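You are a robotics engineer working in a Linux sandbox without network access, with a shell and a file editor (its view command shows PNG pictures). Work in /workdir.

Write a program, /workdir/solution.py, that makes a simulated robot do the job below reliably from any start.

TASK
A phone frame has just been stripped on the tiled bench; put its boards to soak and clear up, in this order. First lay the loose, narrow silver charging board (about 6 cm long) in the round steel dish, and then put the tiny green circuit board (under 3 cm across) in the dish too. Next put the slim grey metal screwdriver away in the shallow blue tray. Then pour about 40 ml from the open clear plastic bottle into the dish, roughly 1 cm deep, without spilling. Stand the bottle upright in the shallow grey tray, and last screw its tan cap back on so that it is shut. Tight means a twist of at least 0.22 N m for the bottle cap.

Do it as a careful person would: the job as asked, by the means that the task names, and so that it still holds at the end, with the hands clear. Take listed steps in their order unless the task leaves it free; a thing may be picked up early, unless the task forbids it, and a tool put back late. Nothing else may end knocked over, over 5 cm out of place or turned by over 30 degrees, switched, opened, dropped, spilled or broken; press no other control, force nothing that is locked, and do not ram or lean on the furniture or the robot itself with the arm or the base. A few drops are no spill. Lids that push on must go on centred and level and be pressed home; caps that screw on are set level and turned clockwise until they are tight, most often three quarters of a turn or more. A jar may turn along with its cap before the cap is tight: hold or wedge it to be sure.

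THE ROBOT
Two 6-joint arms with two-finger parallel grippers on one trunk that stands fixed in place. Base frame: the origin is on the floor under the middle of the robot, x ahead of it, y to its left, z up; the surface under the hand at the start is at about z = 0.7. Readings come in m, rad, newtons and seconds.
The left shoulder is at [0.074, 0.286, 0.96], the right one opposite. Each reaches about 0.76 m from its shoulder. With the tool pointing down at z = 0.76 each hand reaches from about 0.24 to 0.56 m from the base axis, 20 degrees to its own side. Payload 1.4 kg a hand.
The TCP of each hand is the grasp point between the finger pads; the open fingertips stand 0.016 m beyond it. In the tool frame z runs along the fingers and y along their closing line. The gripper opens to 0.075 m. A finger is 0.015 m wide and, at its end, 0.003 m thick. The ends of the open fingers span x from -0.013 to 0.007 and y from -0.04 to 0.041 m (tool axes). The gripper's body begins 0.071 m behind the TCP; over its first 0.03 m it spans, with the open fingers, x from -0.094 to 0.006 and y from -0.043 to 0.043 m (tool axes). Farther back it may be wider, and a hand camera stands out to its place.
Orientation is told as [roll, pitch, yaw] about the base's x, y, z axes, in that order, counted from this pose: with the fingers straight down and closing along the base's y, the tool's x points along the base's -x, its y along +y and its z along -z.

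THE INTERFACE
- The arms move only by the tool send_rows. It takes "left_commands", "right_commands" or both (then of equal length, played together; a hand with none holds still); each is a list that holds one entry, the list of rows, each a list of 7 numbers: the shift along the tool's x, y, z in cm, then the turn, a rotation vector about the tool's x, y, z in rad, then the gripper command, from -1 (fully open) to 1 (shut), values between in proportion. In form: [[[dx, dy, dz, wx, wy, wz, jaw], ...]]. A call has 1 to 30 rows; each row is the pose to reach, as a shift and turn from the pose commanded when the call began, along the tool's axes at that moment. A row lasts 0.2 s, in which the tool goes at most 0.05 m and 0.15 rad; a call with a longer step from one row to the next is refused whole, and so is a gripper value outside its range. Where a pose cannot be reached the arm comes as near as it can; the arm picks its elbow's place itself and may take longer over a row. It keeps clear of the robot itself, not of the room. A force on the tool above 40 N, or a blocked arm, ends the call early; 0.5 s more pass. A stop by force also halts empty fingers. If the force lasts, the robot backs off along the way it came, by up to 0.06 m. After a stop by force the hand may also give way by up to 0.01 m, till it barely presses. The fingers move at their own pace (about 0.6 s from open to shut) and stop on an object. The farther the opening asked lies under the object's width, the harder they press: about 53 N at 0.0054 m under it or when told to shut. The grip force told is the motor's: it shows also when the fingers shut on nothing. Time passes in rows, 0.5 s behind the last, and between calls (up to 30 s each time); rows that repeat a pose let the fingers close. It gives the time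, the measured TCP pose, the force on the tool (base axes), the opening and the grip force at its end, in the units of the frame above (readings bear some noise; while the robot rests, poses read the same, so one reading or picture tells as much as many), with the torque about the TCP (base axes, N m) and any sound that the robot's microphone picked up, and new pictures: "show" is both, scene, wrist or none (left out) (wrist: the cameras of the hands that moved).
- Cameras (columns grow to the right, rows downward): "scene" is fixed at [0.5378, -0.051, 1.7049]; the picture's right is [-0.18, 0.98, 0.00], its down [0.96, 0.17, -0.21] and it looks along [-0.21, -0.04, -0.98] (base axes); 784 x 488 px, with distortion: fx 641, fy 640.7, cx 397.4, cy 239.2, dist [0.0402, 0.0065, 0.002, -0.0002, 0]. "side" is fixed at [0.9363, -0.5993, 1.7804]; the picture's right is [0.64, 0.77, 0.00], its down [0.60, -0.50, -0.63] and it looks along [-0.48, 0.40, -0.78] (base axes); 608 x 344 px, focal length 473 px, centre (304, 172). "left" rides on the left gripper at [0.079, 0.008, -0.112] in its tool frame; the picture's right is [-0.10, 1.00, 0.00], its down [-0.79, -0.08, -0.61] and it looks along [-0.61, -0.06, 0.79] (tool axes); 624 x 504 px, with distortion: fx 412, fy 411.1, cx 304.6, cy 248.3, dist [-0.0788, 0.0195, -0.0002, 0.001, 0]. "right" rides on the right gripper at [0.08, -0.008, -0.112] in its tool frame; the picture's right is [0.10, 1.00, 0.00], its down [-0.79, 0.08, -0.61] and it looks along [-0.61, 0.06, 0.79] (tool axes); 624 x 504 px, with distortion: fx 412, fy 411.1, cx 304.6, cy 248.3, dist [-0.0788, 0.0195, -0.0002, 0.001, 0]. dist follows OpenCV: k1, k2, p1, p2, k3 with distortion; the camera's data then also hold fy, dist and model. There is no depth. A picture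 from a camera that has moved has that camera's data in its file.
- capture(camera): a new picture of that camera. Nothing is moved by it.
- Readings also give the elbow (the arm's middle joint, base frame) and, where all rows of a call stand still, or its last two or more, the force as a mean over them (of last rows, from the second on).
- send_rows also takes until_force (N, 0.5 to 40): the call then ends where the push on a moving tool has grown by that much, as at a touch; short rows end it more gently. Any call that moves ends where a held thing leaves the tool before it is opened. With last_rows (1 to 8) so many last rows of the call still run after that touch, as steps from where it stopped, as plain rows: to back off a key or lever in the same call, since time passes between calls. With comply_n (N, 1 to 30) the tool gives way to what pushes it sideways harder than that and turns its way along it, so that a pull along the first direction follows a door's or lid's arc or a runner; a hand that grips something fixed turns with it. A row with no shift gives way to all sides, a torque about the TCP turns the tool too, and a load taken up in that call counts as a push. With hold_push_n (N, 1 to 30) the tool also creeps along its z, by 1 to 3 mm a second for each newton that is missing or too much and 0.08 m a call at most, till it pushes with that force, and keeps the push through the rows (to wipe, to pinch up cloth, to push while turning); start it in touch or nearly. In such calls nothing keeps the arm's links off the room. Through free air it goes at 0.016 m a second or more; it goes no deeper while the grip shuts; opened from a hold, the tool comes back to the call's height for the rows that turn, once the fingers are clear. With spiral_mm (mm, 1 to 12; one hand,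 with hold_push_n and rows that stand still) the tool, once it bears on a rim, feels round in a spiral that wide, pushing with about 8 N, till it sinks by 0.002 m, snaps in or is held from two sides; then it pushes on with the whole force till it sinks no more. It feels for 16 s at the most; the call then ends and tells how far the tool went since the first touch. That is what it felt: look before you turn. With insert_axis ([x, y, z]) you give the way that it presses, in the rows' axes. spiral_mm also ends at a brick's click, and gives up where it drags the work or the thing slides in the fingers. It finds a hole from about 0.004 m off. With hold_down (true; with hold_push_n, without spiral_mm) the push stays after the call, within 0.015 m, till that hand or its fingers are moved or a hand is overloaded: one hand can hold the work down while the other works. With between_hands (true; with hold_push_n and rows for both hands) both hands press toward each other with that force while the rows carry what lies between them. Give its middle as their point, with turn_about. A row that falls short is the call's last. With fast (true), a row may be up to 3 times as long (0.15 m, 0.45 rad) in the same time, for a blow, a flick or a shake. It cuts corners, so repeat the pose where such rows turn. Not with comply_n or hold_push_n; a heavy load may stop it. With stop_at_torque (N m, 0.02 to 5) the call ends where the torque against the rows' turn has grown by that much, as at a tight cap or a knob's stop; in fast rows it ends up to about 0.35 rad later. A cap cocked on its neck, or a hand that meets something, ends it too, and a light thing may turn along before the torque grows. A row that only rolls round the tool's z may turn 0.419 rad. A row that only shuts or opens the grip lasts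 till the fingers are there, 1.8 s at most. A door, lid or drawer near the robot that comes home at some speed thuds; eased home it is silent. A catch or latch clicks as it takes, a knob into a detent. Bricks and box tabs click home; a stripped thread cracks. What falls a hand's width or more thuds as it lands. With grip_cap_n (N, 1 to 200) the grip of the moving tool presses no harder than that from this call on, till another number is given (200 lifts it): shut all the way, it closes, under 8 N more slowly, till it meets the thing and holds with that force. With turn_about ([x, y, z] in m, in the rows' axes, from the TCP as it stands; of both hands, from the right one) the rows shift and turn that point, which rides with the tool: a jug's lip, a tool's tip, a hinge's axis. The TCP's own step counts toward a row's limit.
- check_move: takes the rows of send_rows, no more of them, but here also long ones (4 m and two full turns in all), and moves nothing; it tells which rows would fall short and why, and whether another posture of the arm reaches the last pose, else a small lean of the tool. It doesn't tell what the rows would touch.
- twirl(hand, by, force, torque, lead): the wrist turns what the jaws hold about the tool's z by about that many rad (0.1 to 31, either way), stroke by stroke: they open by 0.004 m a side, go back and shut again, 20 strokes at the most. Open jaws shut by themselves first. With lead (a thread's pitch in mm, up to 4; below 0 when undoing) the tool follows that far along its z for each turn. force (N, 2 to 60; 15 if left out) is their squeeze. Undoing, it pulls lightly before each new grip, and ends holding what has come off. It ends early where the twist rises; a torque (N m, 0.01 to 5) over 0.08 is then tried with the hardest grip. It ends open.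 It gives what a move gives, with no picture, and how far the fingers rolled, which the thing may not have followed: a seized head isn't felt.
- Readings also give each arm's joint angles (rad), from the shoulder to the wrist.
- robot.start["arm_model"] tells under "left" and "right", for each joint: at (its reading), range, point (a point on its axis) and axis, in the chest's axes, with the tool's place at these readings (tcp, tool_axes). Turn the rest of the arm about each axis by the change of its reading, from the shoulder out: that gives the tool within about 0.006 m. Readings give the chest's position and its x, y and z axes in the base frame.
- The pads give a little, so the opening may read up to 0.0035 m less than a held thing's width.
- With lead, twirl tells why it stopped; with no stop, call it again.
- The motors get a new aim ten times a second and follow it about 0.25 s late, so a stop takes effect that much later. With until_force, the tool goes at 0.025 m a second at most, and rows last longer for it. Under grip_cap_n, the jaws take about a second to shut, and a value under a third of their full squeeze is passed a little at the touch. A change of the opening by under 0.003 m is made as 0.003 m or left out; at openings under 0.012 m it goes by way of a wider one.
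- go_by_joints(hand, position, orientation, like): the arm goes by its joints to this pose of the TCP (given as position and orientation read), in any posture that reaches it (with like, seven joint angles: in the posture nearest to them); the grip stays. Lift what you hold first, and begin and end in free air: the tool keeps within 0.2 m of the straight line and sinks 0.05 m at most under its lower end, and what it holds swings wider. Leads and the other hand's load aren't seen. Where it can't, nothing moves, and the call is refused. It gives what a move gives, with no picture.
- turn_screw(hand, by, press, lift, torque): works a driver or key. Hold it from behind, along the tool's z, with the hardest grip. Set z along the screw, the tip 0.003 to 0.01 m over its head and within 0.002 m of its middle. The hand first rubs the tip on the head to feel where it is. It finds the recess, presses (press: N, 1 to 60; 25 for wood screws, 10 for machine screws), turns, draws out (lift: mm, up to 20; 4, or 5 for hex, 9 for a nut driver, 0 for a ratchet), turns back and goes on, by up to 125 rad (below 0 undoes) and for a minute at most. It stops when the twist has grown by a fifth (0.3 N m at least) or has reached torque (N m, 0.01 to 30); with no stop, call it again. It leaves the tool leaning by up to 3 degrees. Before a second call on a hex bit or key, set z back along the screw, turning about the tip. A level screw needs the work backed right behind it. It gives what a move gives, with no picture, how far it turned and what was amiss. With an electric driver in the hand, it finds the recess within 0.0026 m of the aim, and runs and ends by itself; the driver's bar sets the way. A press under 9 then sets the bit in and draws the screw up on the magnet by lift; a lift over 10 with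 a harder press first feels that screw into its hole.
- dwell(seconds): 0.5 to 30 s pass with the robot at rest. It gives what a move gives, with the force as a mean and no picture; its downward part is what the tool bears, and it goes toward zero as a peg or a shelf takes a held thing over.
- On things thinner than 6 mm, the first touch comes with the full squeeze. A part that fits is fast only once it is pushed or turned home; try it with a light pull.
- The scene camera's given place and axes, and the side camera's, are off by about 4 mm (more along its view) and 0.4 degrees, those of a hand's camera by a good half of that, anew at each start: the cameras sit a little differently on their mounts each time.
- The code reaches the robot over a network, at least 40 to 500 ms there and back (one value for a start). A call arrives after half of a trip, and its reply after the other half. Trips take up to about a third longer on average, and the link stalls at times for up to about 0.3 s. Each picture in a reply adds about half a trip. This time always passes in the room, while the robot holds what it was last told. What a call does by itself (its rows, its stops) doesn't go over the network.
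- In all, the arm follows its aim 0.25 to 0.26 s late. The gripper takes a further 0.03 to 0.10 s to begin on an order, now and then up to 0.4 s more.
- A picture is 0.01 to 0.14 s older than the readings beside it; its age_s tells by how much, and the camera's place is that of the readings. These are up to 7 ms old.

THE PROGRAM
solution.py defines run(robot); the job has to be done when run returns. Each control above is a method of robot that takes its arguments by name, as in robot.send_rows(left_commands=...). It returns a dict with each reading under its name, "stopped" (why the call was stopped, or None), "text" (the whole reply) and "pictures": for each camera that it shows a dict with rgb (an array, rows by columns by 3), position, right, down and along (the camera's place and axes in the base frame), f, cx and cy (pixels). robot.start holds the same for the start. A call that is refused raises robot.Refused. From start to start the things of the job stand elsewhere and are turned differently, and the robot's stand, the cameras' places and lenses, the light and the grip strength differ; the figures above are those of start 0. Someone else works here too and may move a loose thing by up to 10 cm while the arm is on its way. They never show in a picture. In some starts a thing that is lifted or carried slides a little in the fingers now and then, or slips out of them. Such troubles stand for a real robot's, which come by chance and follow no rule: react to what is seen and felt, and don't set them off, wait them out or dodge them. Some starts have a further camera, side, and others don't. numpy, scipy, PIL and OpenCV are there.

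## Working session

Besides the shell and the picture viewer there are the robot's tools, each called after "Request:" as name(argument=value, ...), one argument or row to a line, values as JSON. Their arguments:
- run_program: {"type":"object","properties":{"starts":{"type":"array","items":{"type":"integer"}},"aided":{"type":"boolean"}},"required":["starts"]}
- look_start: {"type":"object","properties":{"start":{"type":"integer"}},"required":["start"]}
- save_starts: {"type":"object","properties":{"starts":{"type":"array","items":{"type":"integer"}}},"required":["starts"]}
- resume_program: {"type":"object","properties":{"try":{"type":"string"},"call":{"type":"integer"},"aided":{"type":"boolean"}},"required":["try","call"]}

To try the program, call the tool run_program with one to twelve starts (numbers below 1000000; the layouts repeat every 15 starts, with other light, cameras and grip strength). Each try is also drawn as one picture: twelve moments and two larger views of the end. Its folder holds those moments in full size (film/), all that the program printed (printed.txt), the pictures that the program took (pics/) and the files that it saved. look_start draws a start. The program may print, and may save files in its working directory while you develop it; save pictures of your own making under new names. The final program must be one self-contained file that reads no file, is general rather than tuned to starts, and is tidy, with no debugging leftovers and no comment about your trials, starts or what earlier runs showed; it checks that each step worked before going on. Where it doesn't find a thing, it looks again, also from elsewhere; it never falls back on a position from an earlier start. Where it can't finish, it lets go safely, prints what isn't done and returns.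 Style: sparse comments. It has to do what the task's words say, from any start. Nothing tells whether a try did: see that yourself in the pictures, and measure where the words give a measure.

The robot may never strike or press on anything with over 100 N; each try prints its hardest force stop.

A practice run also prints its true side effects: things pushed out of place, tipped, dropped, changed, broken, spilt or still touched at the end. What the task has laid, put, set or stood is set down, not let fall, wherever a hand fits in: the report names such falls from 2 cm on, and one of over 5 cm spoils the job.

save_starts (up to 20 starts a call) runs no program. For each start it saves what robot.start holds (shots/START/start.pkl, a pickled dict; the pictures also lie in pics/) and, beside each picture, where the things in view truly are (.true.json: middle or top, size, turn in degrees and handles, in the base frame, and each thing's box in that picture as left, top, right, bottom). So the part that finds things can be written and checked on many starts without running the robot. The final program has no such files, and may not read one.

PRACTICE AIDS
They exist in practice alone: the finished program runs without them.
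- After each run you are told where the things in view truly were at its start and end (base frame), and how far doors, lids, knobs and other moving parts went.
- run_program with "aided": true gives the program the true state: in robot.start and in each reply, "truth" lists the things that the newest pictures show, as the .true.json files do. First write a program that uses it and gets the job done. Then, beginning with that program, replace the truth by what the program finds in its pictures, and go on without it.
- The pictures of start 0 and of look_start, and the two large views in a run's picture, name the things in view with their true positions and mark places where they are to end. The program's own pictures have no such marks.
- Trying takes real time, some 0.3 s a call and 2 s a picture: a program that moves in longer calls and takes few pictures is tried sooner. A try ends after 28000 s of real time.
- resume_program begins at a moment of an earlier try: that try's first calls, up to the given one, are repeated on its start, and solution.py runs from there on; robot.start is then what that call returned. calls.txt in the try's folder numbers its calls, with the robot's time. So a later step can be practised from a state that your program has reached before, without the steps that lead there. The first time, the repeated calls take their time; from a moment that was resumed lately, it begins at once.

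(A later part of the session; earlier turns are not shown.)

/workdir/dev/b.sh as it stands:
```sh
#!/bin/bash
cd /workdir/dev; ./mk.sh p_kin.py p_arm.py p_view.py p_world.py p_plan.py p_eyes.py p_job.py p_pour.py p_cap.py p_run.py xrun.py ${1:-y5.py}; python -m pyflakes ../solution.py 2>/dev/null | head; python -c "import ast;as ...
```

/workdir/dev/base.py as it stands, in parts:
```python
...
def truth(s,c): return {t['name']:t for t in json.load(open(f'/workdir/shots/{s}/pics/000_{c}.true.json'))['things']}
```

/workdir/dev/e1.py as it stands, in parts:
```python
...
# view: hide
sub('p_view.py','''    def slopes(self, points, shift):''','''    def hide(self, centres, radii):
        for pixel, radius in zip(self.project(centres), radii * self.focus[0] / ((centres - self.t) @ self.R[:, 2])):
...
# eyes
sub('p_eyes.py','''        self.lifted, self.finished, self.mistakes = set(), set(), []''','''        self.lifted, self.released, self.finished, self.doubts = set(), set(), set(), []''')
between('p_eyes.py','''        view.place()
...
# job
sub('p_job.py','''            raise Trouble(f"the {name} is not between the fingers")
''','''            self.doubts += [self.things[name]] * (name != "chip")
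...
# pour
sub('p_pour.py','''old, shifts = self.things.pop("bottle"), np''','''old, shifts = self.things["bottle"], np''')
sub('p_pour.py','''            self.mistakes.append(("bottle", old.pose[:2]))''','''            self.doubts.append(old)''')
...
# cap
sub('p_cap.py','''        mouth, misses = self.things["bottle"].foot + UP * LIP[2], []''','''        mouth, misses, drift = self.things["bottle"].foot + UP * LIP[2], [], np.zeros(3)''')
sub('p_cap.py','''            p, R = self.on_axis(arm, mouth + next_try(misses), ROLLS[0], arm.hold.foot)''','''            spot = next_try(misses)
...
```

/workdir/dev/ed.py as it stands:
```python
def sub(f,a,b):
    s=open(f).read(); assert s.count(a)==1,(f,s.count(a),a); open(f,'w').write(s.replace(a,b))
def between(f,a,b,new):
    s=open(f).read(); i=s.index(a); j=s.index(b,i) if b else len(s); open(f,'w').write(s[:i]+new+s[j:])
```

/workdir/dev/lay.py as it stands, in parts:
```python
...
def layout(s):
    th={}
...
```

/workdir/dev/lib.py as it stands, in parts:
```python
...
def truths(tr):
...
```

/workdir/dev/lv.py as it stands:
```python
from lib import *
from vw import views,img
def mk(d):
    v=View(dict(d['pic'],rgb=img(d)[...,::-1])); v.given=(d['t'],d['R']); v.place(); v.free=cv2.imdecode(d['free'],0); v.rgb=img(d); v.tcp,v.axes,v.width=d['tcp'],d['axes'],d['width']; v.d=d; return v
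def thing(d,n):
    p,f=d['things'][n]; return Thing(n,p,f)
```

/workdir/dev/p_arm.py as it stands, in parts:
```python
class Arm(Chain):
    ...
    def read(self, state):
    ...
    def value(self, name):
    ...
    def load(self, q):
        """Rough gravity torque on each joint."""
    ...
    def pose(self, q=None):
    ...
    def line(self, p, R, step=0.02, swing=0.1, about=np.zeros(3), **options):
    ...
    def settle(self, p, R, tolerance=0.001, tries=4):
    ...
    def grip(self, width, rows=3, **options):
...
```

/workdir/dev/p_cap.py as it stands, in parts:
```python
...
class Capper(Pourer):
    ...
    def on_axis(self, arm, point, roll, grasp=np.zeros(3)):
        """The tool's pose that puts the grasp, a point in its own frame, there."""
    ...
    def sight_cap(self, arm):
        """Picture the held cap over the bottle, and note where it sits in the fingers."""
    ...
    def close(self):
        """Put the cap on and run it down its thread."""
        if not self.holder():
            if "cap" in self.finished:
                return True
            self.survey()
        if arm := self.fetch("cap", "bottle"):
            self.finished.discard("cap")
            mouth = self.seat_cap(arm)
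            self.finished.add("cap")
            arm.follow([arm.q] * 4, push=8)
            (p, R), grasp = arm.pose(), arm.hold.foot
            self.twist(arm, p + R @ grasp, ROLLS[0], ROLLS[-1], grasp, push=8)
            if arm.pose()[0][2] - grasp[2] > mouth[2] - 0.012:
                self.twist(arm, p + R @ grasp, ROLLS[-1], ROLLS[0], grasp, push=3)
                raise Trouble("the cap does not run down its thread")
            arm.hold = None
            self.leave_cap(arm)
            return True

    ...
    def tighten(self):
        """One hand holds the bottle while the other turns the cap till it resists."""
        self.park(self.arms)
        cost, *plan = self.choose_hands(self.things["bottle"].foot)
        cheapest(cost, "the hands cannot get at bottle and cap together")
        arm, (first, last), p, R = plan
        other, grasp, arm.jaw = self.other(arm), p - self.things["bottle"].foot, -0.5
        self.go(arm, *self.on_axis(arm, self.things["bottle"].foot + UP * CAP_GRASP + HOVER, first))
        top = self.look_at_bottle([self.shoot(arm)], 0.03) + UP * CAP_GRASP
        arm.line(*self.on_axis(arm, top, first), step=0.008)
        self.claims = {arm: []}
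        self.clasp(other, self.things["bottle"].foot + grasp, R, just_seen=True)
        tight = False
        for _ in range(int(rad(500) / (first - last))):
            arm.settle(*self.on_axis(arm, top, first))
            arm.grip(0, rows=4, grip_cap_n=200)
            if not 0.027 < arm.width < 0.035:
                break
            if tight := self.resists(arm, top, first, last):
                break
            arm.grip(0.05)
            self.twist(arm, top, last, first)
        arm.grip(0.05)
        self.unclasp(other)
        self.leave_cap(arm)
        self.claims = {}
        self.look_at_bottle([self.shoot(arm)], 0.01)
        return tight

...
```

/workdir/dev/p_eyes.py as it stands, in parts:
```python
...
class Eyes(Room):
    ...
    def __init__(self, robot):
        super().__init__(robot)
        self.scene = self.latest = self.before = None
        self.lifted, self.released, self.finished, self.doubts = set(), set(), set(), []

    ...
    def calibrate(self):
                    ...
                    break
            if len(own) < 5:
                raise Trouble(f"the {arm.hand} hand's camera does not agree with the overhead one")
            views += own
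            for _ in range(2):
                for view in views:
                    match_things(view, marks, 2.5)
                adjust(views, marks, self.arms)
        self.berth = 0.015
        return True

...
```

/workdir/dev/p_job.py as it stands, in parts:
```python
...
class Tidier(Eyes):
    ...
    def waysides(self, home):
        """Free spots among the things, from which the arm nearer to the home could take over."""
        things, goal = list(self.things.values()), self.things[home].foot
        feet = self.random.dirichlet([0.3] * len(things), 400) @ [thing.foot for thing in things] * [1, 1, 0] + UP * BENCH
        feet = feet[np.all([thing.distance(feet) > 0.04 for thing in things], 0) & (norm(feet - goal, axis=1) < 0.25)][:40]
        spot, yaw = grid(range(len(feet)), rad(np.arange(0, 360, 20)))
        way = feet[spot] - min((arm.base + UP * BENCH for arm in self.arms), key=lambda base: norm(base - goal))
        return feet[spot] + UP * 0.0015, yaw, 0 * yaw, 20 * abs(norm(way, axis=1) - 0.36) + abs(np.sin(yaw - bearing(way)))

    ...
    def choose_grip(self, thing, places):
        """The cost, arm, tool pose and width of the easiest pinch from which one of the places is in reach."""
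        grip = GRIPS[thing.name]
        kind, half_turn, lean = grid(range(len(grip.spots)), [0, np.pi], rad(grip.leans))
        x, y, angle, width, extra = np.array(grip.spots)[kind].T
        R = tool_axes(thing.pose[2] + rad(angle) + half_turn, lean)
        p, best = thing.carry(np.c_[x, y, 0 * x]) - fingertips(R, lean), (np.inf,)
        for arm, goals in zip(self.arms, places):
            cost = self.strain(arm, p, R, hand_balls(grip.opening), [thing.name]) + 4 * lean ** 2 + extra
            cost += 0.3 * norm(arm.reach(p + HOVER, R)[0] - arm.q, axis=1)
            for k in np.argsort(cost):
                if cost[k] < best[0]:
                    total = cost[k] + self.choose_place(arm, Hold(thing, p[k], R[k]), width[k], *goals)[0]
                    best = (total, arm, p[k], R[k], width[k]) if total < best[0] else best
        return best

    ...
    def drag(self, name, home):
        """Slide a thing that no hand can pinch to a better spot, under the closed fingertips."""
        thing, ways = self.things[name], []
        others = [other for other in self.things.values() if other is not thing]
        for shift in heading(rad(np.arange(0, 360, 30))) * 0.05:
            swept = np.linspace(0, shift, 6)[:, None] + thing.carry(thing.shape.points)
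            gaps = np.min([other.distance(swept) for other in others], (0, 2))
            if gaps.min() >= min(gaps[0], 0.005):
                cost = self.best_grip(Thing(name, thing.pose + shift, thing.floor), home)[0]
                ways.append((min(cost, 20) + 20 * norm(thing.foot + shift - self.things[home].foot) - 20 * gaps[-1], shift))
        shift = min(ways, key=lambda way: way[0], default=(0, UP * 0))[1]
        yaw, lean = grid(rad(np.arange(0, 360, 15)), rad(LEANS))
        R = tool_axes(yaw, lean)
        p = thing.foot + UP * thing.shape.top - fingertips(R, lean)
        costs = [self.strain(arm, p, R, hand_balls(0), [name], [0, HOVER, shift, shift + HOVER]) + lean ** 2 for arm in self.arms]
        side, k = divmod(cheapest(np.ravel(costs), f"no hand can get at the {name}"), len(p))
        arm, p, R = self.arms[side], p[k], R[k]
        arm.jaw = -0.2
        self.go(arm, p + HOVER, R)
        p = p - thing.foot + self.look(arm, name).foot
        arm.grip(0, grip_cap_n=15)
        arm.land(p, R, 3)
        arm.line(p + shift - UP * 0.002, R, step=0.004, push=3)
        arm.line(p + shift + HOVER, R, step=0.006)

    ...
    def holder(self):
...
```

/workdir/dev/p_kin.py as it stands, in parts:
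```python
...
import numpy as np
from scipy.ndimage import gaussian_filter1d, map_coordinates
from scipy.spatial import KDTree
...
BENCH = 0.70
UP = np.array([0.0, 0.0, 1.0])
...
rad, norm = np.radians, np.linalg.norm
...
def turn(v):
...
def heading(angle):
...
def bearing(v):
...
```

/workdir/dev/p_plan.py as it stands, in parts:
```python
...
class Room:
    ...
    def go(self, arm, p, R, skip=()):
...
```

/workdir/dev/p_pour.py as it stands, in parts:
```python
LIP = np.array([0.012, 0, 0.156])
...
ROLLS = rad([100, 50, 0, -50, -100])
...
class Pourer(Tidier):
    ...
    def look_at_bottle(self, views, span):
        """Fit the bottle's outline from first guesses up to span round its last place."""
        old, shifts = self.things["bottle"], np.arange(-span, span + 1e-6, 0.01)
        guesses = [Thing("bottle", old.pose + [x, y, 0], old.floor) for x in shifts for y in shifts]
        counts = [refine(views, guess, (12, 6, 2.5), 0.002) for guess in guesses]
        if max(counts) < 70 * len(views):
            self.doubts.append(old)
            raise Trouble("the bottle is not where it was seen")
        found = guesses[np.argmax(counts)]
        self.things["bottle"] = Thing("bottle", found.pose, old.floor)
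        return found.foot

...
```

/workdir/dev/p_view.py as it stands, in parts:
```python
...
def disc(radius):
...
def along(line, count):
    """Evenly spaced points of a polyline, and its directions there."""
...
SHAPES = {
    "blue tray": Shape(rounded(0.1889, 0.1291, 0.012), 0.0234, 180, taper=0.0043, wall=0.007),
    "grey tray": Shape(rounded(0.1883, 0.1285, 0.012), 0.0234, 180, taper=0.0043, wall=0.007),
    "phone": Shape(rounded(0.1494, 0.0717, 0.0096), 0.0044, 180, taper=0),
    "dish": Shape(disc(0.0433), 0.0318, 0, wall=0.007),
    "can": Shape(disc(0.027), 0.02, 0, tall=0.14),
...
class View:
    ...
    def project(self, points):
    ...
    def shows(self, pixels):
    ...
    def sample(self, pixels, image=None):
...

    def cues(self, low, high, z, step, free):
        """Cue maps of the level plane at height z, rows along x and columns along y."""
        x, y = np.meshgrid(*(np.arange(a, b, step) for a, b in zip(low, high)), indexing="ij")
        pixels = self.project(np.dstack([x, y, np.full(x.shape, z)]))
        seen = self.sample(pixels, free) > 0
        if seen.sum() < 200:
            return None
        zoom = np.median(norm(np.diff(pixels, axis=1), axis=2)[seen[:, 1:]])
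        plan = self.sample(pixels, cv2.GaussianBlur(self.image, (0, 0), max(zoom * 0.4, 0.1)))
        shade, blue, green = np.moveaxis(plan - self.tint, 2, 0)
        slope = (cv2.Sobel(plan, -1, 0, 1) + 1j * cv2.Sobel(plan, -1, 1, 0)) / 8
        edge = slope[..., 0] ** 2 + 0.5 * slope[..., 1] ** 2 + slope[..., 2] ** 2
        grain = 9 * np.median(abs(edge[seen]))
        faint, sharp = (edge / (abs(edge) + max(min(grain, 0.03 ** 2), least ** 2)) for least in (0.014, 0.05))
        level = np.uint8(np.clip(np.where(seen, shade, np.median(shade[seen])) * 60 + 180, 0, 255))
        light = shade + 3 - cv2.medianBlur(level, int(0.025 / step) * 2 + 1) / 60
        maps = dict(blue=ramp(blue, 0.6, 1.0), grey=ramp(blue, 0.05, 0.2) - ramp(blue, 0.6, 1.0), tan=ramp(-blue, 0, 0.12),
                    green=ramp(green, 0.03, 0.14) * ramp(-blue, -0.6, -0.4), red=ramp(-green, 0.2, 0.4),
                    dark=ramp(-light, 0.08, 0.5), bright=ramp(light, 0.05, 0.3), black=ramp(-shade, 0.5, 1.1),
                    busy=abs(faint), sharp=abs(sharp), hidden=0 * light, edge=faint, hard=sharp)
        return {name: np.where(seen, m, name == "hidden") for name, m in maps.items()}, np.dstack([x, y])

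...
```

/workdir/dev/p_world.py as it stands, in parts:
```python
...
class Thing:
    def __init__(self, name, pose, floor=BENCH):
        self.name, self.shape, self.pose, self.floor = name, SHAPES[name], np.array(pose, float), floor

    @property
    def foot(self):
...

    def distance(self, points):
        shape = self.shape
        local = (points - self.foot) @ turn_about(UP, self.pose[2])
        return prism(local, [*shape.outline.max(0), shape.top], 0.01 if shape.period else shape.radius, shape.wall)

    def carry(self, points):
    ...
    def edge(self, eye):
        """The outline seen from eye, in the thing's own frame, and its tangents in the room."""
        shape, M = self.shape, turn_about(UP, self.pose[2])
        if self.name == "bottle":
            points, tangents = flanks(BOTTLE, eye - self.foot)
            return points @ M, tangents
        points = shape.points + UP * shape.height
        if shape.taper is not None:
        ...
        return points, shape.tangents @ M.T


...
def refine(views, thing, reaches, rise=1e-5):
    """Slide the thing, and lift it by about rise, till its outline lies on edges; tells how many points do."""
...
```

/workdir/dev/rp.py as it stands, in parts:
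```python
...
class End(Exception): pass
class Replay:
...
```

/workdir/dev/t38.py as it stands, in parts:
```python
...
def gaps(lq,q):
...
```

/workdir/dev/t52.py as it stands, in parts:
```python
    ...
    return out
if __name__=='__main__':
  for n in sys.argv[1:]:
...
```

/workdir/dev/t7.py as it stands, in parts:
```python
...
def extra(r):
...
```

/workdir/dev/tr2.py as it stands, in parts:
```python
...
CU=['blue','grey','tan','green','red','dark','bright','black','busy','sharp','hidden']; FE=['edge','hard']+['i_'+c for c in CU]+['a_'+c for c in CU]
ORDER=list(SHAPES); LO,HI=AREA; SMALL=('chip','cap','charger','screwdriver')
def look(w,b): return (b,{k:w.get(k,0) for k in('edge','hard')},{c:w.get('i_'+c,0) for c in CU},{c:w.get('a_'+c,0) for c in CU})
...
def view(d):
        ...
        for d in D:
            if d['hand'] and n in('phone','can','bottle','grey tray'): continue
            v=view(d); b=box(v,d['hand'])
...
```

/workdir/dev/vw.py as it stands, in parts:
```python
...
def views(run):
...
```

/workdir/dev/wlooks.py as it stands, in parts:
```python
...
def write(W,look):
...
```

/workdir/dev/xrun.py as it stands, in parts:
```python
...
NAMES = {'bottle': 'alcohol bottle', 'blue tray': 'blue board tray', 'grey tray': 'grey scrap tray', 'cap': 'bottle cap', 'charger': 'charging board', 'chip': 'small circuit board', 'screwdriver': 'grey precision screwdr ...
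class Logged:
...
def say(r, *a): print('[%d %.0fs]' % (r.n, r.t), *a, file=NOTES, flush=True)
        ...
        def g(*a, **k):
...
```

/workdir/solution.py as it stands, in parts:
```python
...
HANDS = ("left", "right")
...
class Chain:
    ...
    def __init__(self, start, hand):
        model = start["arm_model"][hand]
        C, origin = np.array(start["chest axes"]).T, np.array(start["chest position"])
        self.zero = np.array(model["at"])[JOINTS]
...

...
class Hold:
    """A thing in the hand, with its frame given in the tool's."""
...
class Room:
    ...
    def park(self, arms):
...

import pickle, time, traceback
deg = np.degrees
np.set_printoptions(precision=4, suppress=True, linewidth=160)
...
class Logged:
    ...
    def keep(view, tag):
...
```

```bash
cd /workdir/dev; cat rp.py | cut -c1-220; ls y*.py; sed -n 185,198p ../runs/048_start239/calls.txt | cut -c1-150
```

```text
from lv import *
import glob
class End(Exception): pass
class Replay:
    class Refused(Exception): pass
    def __init__(s,run):
        s.dir=d=glob.glob(f'/workdir/runs/{run}*')[0]; s.C=pickle.load(open(d+'/calls.pkl','rb')); s.V={v['n']:v for v in pickle.load(open(d+'/views.pkl','rb'))}
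        s.start=pickle.load(open(d+'/start.pkl','rb')) if os.path.exists(d+'/start.pkl') else load(int(d.split('start')[1])); s.n=0; s.stop=10**9
    def __getattr__(s,name):
        def f(**k):
            if s.n>=min(len(s.C),s.stop): raise End()
            n,kk,o=s.C[s.n]; s.n+=1
            assert n==name,(s.n,n,name)
            if n=='capture': v=s.V[s.n]; o=dict(o,pictures={kk['camera']:dict(v['pic'],rgb=img(v)[...,::-1].copy())})
            return o
        return f
    def view(s,J,n):
        d=s.V[n]; pic=dict(d['pic'],rgb=img(d)[...,::-1].copy())
        if d['tag']=='scene':
            v=View(pic); v.noise[:]=J.scene.noise if J.scene else 0; v.place()
        else:
            a=J.arms[d['tag']=='right']; a.q=None; a.play=0.; a.read(s.start)
            for nm,k,o in s.C[:n]:
                if nm=='send_rows' and a.hand+'_commands' in k: a.read(o)
            v=HandView(pic,a)
        v.rgb=img(d); v.d=d; return v
y1.py
y2.py
y3.py
y4.py
y5.py
y6.py
y7.py
185 505.1 s send_rows
186 506.3 s send_rows
187 508.0 s send_rows
188 509.7 s send_rows
189 512.6 s send_rows
190 515.0 s send_rows
191 521.6 s send_rows
192 522.7 s send_rows
193 522.8 s capture
194 524.6 s send_rows
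195 524.7 s capture
196 529.3 s send_rows
197 529.5 s capture
198 530.6 s send_rows
```

```bash
cd /workdir/dev; cat > t57.py <<'E'
from tr2 import *
from scipy.ndimage import median_filter
D=[d for d in pickle.load(open('set.pkl','rb')) if not d['hand']]
out=[]; ims=[]
def front(view):
    x=np.arange(0.14,0.36,0.002); pixels=view.project(np.dstack(np.broadcast_arrays(x[:,None],np.arange(-0.3,0.4,0.004),BENCH)))
    plan=median_filter(view.sample(pixels),(9,1,1))
    steps=np.ma.median(np.ma.array(norm(plan[4:]-plan[:-4],axis=2),mask=~view.shows(pixels[2:-2])),1).filled(0)
    return x[2:-2],steps
for d in D:
    v=view(d); x,s=front(v); cx=layout(int(d['key'][0].split('start')[-1].replace('shot',''))%15)['cap'][0]
    near=abs(x-(cx-.1))<.007; k=np.where(near,s,0).argmax()
    out.append((x[k]-cx,s[k],s[x>cx-.085].max(),s[x<cx-.115].max()))
out=np.array(out); print(np.percentile(out,[0,2,10,50,90,98,100],axis=0).round(3))
print(np.sort(out[:,1]/out[:,2])[:10].round(1))
for s in range(15):
    l=layout(s); print(s,[(n,round((Thing(m,truths(l)[m]).carry(SHAPES[m].points)[:,0].min()-l['cap'][0]+.1)*1e3)) for n,m in(('ch','charger'),('chip','chip'),('sd','screwdriver'),('grey','grey tray'))])
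E
OMP_NUM_THREADS=1 python t57.py
```

```text
Traceback (most recent call last):
  File "/workdir/dev/t57.py", line 13, in <module>
    out.append((x[k]-cx,s[k],s[x>cx-.085].max(),s[x<cx-.115].max()))
                             ~~~~~~~~~~~~~~~~^^
ValueError: zero-size array to reduction operation maximum which has no identity
```

```bash
cd /workdir/dev; sed -i 's/s\[x>cx-.085\].max(),s\[x<cx-.115\].max()/s[x>cx-.085].max(initial=1e-3),s[x<cx-.115].max(initial=0)/; s/np.arange(0.14,0.36,0.002)/np.arange(0.14,0.42,0.002)/' t57.py; OMP_NUM_THREADS=1 python t57.py; python -c "
from lay import layout
print([layout(s)['cap'][:2].round(2).tolist() for s in range(15)])"
```

```text
[[-0.104  0.174  0.007  0.007]
 [-0.102  0.288  0.008  0.014]
 [-0.102  0.322  0.009  0.035]
 [-0.1    0.636  0.017  0.093]
 [-0.098  0.833  0.102  0.336]
 [-0.098  1.     0.119  0.386]
 [-0.098  1.483  0.321  0.44 ]]
[1.8 1.9 2.4 2.7 3.  3.  3.1 3.1 3.1 3.1]
0 [('ch', 29), ('chip', 27), ('sd', 110), ('grey', -25)]
1 [('ch', 123), ('chip', 85), ('sd', 6), ('grey', 75)]
2 [('ch', 6), ('chip', 54), ('sd', 63), ('grey', 81)]
3 [('ch', 103), ('chip', 17), ('sd', 23), ('grey', 13)]
4 [('ch', 82), ('chip', 71), ('sd', 97), ('grey', 36)]
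5 [('ch', 154), ('chip', 5), ('sd', 77), ('grey', 16)]
6 [('ch', 30), ('chip', 64), ('sd', 28), ('grey', 40)]
7 [('ch', 46), ('chip', 169), ('sd', 25), ('grey', -16)]
8 [('ch', 3), ('chip', 70), ('sd', 110), ('grey', 4)]
9 [('ch', 90), ('chip', 81), ('sd', 141), ('grey', 51)]
10 [('ch', -7), ('chip', 39), ('sd', 141), ('grey', 45)]
11 [('ch', 6), ('chip', 176), ('sd', 141), ('grey', 28)]
12 [('ch', 40), ('chip', 12), ('sd', 119), ('grey', 13)]
13 [('ch', 101), ('chip', 40), ('sd', 91), ('grey', 33)]
14 [('ch', 110), ('chip', 202), ('sd', 35), ('grey', 22)]
[[0.39, -0.06], [0.29, -0.01], [0.34, -0.01], [0.34, -0.01], [0.34, 0.09], [0.34, -0.01], [0.39, 0.04], [0.29, 0.04], [0.34, 0.04], [0.34, -0.01], [0.34, 0.09], [0.44, -0.01], [0.29, -0.01], [0.39, -0.06], [0.34, 0.04]]
```

```bash
cd /workdir/dev; cat > e2.py <<'E'
from ed import *
sub('p_kin.py','from scipy.ndimage import gaussian_filter1d, map_coordinates','from scipy.ndimage import gaussian_filter1d, map_coordinates, median_filter')
sub('p_view.py','''    def cues(self, low''','''    def bench_front(self):
        """The x at which the bench begins: the farthest of the strong steps that run right across."""
        x = np.arange(0.14, 0.42, 0.002)
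        pixels = self.project(np.dstack(np.broadcast_arrays(x[:, None], np.arange(-0.3, 0.4, 0.004), BENCH)))
        plan = median_filter(self.sample(pixels), (9, 1, 1))
        steps = np.ma.median(np.ma.array(norm(plan[4:] - plan[:-4], axis=2), mask=~self.shows(pixels[2:-2])), 1).filled(0)
        return x[2:-2][steps > 0.75 * steps.max()].max() - 0.002

    def cues(self, low''')
sub('p_eyes.py','''        self.berth = 0.015
''','''        self.berth, self.front = 0.015, self.scene.bench_front()
''')
sub('p_eyes.py','''self.scene = self.latest = self.before = None''','''self.scene = self.latest = self.before = self.front = None''')
sub('p_job.py','''        feet = feet[np.all([thing.distance(feet) > 0.04 for thing in things], 0) & (norm(feet - goal, axis=1) < 0.25)][:40]''',
'''        feet = feet[(norm(feet - goal, axis=1) < 0.25) & (feet[:, 0] > self.front + 0.05)]
        feet = feet[np.all([thing.distance(feet) > 0.04 for thing in things], 0)][:40]''')
sub('p_job.py','''        for arm, goals in zip(self.arms, places):
''','''        # A fingertip that sinks beyond the bench's front catches on it.
        extra[p[:, 0] - abs(R[:, 0, 1]) * grip.opening / 2 < self.front + 0.005] = np.inf
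        for arm, goals in zip(self.arms, places):
''')
sub('p_job.py','''            if gaps.min() >= min(gaps[0], 0.005):''','''            if gaps.min() >= min(gaps[0], 0.005) and swept[-1, :, 0].min() > self.front + 0.02:''')
sub('p_job.py','''x, y, angle, width, extra = np.array(grip.spots)[kind].T''','''x, y, angle, width, extra = np.array(grip.spots, float)[kind].T''')
sub('p_world.py','''np.array(pose, float), floor
''','''np.array(pose, float), floor
        self.capped = False
''')
sub('p_world.py','''            return points @ M, tangents
''','''            if self.capped:
                rim, way = along(np.c_[disc(0.016), np.full(36, 0.159)], 90)
                points, tangents = np.vstack([points, rim]), np.vstack([tangents, way])
            return points @ M, tangents
''')
sub('p_world.py','''    def distance(self, points):
        shape = self.shape''','''    def shifted(self, shift):
        other = copy.copy(self)
        other.pose = self.pose + shift
        return other

    def distance(self, points):
        shape = self.shape''')
sub('p_job.py','Thing(name, thing.pose + shift, thing.floor)','thing.shifted(shift)')
E
python e2.py; cat > t58.py <<'E'
from lv import *
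import glob,re
for d in sorted(sum([glob.glob('/workdir/runs/%s*'%a) for a in sys.argv[1:]],[])):
    N=open(d+'/notes.txt').read(); V={v['n']:v for v in pickle.load(open(d+'/views.pkl','rb'))}; seated=re.findall(r'\[(\d+) \d+s\] seated',N); prev=-9; line=[]
    for n in map(int,re.findall(r'\[(\d+) \d+s\] bottle err',N)):
        if n-prev<5: continue
        prev=n; e=V[n]; v=mk(e); t=e['truth']['alcohol bottle']['centre']; off=np.median([e['things'][k][0][:2]-e['truth'][m]['centre'][:2] for k,m in(('dish','steel alcohol dish'),('grey tray','grey scrap tray'),('blue tray','blue board tray'))],0)
        b=Thing('bottle',np.r_[t[:2]+off,0],t[2]-.078); b.capped=bool(seated) and n>int(seated[-1])+3
        sh=np.arange(-.03,.031,.01); G=[b.shifted([x+.003,y-.002,0]) for x in sh for y in sh]; c=np.array([refine([v],g,(12,6,2.5),.002) for g in G]); dist=np.array([norm(g.foot[:2]-b.foot[:2]) for g in G])
        line.append('%d%s %d/%d(%.0f)'%(n,'C'*b.capped,c[dist<.006].max(initial=0),c[dist>.008].max(),dist[dist>.008][c[dist>.008].argmax()]*1e3))
    print(d[-12:],' | '.join(line))
E
OMP_NUM_THREADS=1 python t58.py 047 048; cat > t59.py <<'E'
from tr2 import *
D=[d for d in pickle.load(open('set.pkl','rb')) if not d['hand']]
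e=[view(d).bench_front()-layout(int(d['key'][0].split('start')[-1].replace('shot',''))%15)['cap'][0]+.1 for d in D]; print(np.percentile(e,[0,2,10,50,90,98,100]))
E
OMP_NUM_THREADS=1 python t59.py
```

```text
047_start228 100 129/97(10) | 175 114/75(30) | 189 99/53(40) | 218C 173/78(30)
047_start229 104 118/72(14) | 179 115/78(22) | 190 113/87(14) | 212C 175/93(16)
047_start230 101 115/67(15) | 176 126/84(18) | 189 109/77(10) | 239C 183/80(29)
047_start236 111 115/73(31) | 185 116/80(30) | 197 122/56(11) | 224C 167/82(28)
047_start237 113 121/75(36) | 194 118/79(32) | 208 98/72(31) | 230C 182/91(16)
048_start231 100 118/86(48) | 175 0/89(37) | 187 98/70(10) | 223C 179/89(17) | 255C 163/93(29)
048_start233 
048_start234 100 117/80(22) | 170 83/83(57) | 184 104/72(17) | 240 117/68(17) | 262C 192/77(27) | 293C 159/98(18)
048_start235 96 125/80(51) | 171 124/90(15) | 187 107/60(12) | 209C 189/102(15) | 260C 142/83(14)
048_start238 99 107/73(14) | 180 104/81(39) | 192 102/59(18) | 213C 156/70(31) | 244C 162/71(29)
048_start239 99 117/80(27) | 178 69/120(10) | 193 107/73(14) | 257 116/68(12) | 321 117/60(12) | 371C 188/73(36) | 409C 159/89(17)
[-0.004 -0.002 -0.002  0.     0.002  0.002  0.004]
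```

```bash
cd /workdir/dev; python - <<'E'
from ed import *
sub('p_pour.py','''        guesses = [Thing("bottle", old.pose + [x, y, 0], old.floor) for x in shifts for y in shifts]''','''        guesses = [old.shifted([x, y, 0]) for x in shifts for y in shifts]''')
sub('p_pour.py','''        self.things["bottle"] = Thing("bottle", found.pose, old.floor)''','''        self.things["bottle"] = old.shifted(found.pose - old.pose)''')
sub('p_cap.py','''            arm.hold = None
''','''            arm.hold = None
''')
sub('p_cap.py','''        self.park(self.arms)
        cost, *plan''','''        self.park(self.arms)
        self.things["bottle"].capped = True
        cost, *plan''')
E
cat > state.py <<'E'
# state.py RUN N  -> st.py : literal job state after call N
import sys,glob,pickle,os,base64,numpy as np
run,N=sys.argv[1],int(sys.argv[2]); sys.argv=sys.argv[:1]
import rp
R=rp.Replay(run); R.stop=N; src=open(R.dir+'/solution.py').read(); src=src[:src.index('\nimport pickle, time')]
G={'__name__':'x'}; exec(compile(src,'sol','exec'),G); keep=[]; C=G['Capper']
def mk(r): keep.append(C(r)); return keep[0]
G['Capper']=mk
class Skip(rp.Replay): pass
# the harness takes extra pictures; skip logged captures the plain program does not ask for
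def ga(s,name):
    def f(**k):
        while s.n<s.stop and (s.C[s.n][0]!=name or name=='capture' and (s.C[s.n][1]!=k or s.V[s.n+1].get('label'))): assert s.C[s.n][0]=='capture',(s.n,name); s.n+=1
        if s.n>=s.stop: raise rp.End()
        n,kk,o=s.C[s.n]; s.n+=1
        if n=='capture': v=s.V[s.n]; o=dict(o,pictures={kk['camera']:dict(v['pic'],rgb=rp.img(v)[...,::-1].copy())})
        return o
    return f
rp.Replay.__getattr__=ga
try: G['run'](R)
except rp.End: pass
J=keep[0]; L=lambda a:np.asarray(a).tolist()
S=dict(things={n:(L(t.pose),float(t.floor)) for n,t in J.things.items()},finished=J.finished,front=float(getattr(J,'front',.24)),noise=L(J.scene.noise),parked=[a in J.parked for a in J.arms],
 arms=[dict(faults=L(a.faults),eye=L(a.eye),told_eye=L(a.told_eye),lens=L(a.lens),home=L(a.home),play=a.play,jaw=a.jaw,push=a.push,aim=L(a.aim),hold=a.hold and (a.hold.name,L(a.hold.foot),L(a.hold.axes),L(a.hold.balls))) for a in J.arms],
 start={k:v for k,v in R.start.items() if k in('arm_model','chest axes','chest position')})
open('st.py','w').write('STATE = '+repr(S)+'''
def restore(r, cls):
    import types
    r.start = dict(r.start, **STATE['start']); r.start['pictures'] = {h: dict(position=np.zeros(3), right=[1, 0, 0], down=[0, 1, 0], along=[0, 0, 1]) for h in HANDS}
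    J = cls(r); J.things = {n: Thing(n, *t) for n, t in STATE['things'].items()}; J.finished = STATE['finished']; J.front = STATE['front']; J.berth = .015
    J.scene = types.SimpleNamespace(noise=np.array(STATE['noise'])); J.parked = {a for a, p in zip(J.arms, STATE['parked']) if p}
    for a, s in zip(J.arms, STATE['arms']):
        a.faults[:] = s['faults']; a.play, a.jaw, a.push = s['play'], s['jaw'], s['push']
        for k in ('eye', 'told_eye', 'lens', 'home', 'aim'): setattr(a, k, np.array(s[k]))
        if s['hold']:
            a.hold = Hold.__new__(Hold); a.hold.name = s['hold'][0]; a.hold.foot, a.hold.axes, a.hold.balls = map(np.array, s['hold'][1:])
    return J
'''); print(R.n,J.finished,[a.hold and a.hold.name for a in J.arms])
E
OMP_NUM_THREADS=1 timeout 560 python state.py 048_start239 190; wc -c st.py
```

```text
190 {'chip', 'screwdriver', 'bottle', 'charger'} [None, 'cap']
7085 st.py
```

```bash
cd /workdir/dev; cat > y8_.py <<'E'
def line_up(self, arm, first):
    mouth = self.things["bottle"].foot + UP * LIP[2]
    if first:
        self.go(arm, *self.on_axis(arm, mouth + UP * 0.025, ROLLS[2], arm.hold.foot))
        mouth = self.look_at_bottle([self.sight_cap(arm)], 0.03) + UP * LIP[2]
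    arm.line(*self.on_axis(arm, mouth + UP * 0.008, ROLLS[2], arm.hold.foot))
    views = [self.sight_cap(arm)]
    arm.line(*self.on_axis(arm, mouth + UP * 0.008, ROLLS[0], arm.hold.foot))
    views.append(self.sight_cap(arm))
    return self.look_at_bottle(views, 0.01) + UP * LIP[2]
def hook(self, arm, mouth, tilt, out, over, dz, log):
    grasp = arm.hold.foot; R = self.on_axis(arm, mouth, ROLLS[0])[1]; u = -heading(bearing(mouth - arm.base)); T = turn(np.cross(UP, u) * tilt) @ R
    def to(shift, z, M, **k):
        arm.line(mouth + u * shift + UP * z - M @ grasp, M, about=grasp, **k)
        p, F = arm.pose(); d = p + F @ grasp - mouth; log.append('%.1f,%.1f/%.0f' % (d @ u * 1e3, d[2] * 1e3, arm.value('contact_force')[2]))
    to(out, .008, T); arm.settle(mouth + u * out + UP * .008 - T @ grasp, T)
    to(out, dz, T, step=.002)
    to(-over, dz, T, step=.001)
    to(-over, dz - .005, R, swing=.03)
    to(0, -.015, R, step=.002)
    p, F = arm.pose()
    return (p + F @ grasp - mouth)[2] < -.009
def plain(self, arm, mouth, log):
    p, R = self.on_axis(arm, mouth, ROLLS[0], arm.hold.foot)
    arm.settle(p + UP * 0.006, R, 0.0006)
    arm.line(p - UP * 0.007, R, step=0.002); log.append('%.1f' % ((arm.pose()[0] - p)[2] * 1e3))
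    arm.line(p - UP * 0.015, R, step=0.003); log.append('%.1f' % ((arm.pose()[0] - p)[2] * 1e3))
    return arm.pose()[0][2] < p[2] - 0.009
def main(r):
    J = restore(r, Capper); arm = J.holder(); rng = np.random.default_rng(1)
    for trial in range(N):
        mouth = line_up(J, arm, trial == 0); off = heading(rng.uniform(0, 7)) * rng.uniform(0, .0025); log = []; v = VARIANTS[trial % len(VARIANTS)]
        try: ok = hook(J, arm, mouth + off, rad(v[0]), v[1] / 1e3, v[2] / 1e3, v[3] / 1e3, log) if v else plain(J, arm, mouth + off, log)
        except Stopped as e: ok = str(e)[-60:]
        r.capture(camera=arm.hand); c, b = r.truth[NAMES['cap']], r.truth[NAMES['bottle']]
        say(r, v, ok, (off[:2] * 1e3).round(1), ' '.join(log), '| c-b', ((np.array(c['centre']) - b['centre']) * 1e3).round().tolist(), 'tilts', c['tilt'], b['tilt'], b['centre'][:2], 'dz %.1f' % ((mouth[2] - .858) * 1e3))
        p, R = arm.pose(); arm.line(p + UP * (mouth[2] + .012 - p[2] + .016), R, step=.004)
N = 24; VARIANTS = [(15, 3.5, 3, 0), (15, 3.5, 3, -2), (20, 4, 3, 0), None]
E
cat st.py y8_.py > y8.py; ./b.sh y8.py
```

```text
(no output)
```

Request:
resume_program(
  try="048_start239",
  call=190,
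  aided=true,
)

```text
start 239: the program ran to its end; ended at 571 s after 29 calls; force stops 0; side effects: alcohol bottle/cap is still touched; picture: runs/049_start239/film.png
truly, at the start (base frame, m): charging board middle [0.371, 0.168, 0.702], turned -150.0 degrees; dish top [0.475, 0.025, 0.704], turned 95.0 degrees; small circuit board middle [0.458, 0.103, 0.701], turned 138.0 degrees; steel alcohol dish middle [0.475, 0.025, 0.716], turned 95.0 degrees; grey precision screwdriver middle [0.296, 0.19, 0.704], turned 115.0 degrees; board tray top [0.52, 0.24, 0.702], turned -90.0 degrees; alcohol bottle middle [0.69, -0.175, 0.778], turned 75.0 degrees; scrap tray top [0.329, -0.25, 0.702], turned 92.0 degrees; grey scrap tray middle [0.329, -0.25, 0.712], turned 92.0 degrees; bottle cap middle [0.34, 0.04, 0.711], turned -90.0 degrees; blue board tray middle [0.52, 0.24, 0.712], turned -90.0 degrees; foil tape strip middle [0.584, 0.038, 0.702], turned -90.0 degrees; stripped phone frame middle [0.6, 0.0, 0.703], turned -90.0 degrees; foil tape tail middle [0.604, 0.038, 0.702], turned to -0.2 degrees (shut 0.0, open 100.0); foil tape tail middle [0.62, 0.038, 0.702], turned to 0.2 degrees (shut 0.0, open 100.0)
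truly, at the end (base frame, m): charging board middle [0.476, 0.027, 0.706], turned 150.0 degrees; dish top [0.475, 0.025, 0.704], turned 95.0 degrees; small circuit board middle [0.465, 0.036, 0.706], turned 59.0 degrees; steel alcohol dish middle [0.475, 0.025, 0.716], turned 95.0 degrees; grey precision screwdriver middle [0.518, 0.241, 0.706], turned 110.0 degrees; board tray top [0.524, 0.242, 0.702], turned -90.0 degrees; alcohol bottle middle [0.323, -0.246, 0.78], turned 127.0 degrees; scrap tray top [0.329, -0.25, 0.702], turned 92.0 degrees; bottle cap middle [0.322, -0.246, 0.882], turned -170.0 degrees; grey scrap tray middle [0.329, -0.25, 0.712], turned 92.0 degrees; narrow charger lead tip middle [0.593, -0.443, 0.703], turned 179.0 degrees; empty red can middle [0.566, 0.454, 0.768], turned -132.0 degrees; stripped phone frame middle [0.6, 0.0, 0.703], turned -90.0 degrees; wide charger lead tip middle [0.659, -0.418, 0.703], turned 135.0 degrees; foil tape strip middle [0.584, 0.038, 0.702], turned -90.0 degrees; foil tape tail middle [0.604, 0.038, 0.702], turned to -0.2 degrees (shut 0.0, open 100.0)
truly, parts that move: foil tape tail turns from 0 (shut) to 100 (open) degrees: -0.2 at the start, -0.2 to -0.2 on the way, -0.2 at the end; foil tape tail turns from 0 (shut) to 100 (open) degrees: 0.2 at the start, 0.2 to 0.2 on the way, 0.2 at the end; foil tape tail turns from 0 (shut) to 100 (open) degrees: -0.2 at the start, -0.2 to -0.2 on the way, -0.2 at the end; curved tweezers arm turns from 0 (shut) to 4 (open) degrees: -0 at the start, -0 to -0 on the way, -0 at the end; straight tweezers arm turns from 0 (shut) to 4 (open) degrees: -0 at the start, -0 to -0 on the way, -0 at the end
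Traceback (most recent call last):
  File "solution.py", line 1679, in run
    try: main(r)
         ~~~~^^^
  File "solution.py", line 1726, in main
    mouth = line_up(J, arm, trial == 0); off = heading(rng.uniform(0, 7)) * rng.uniform(0, .0025); log = []; v = VARIANTS[trial % len(VARIANTS)]
  File "solution.py", line 1701, in line_up
    views = [self.sight_cap(arm)]
             ~~~~~~~~~~~~~~^^^^^
  File "solution.py", line 1469, in sight_cap
    raise Trouble("the cap does not sit as it was taken")
<run_path>.Trouble: the cap does not sit as it was taken
```

```bash
cd /workdir/runs; ls -d 049*; sed 's/^\[[^]]*\] //' 049*/notes.txt | cut -c1-200
```

```text
049_start239
(15, 3.5, 3, 0) False [-2.1 -1. ] 3.1,8.3/1 4.0,0.5/1 -1.4,0.4/-1 -2.8,-3.7/-1 -3.8,-4.7/10 | c-b [1.0, -3.0, 89.0] tilts 2 0 [0.323, -0.246] dz 2.4
(15, 3.5, 3, -2) True [1.3 2. ] 3.4,9.3/2 3.2,-0.8/2 -2.1,-1.2/-1 -2.0,-6.4/0 0.7,-14.2/1 | c-b [0.0, 0.0, 79.0] tilts 1 0 [0.323, -0.246] dz 2.2
```

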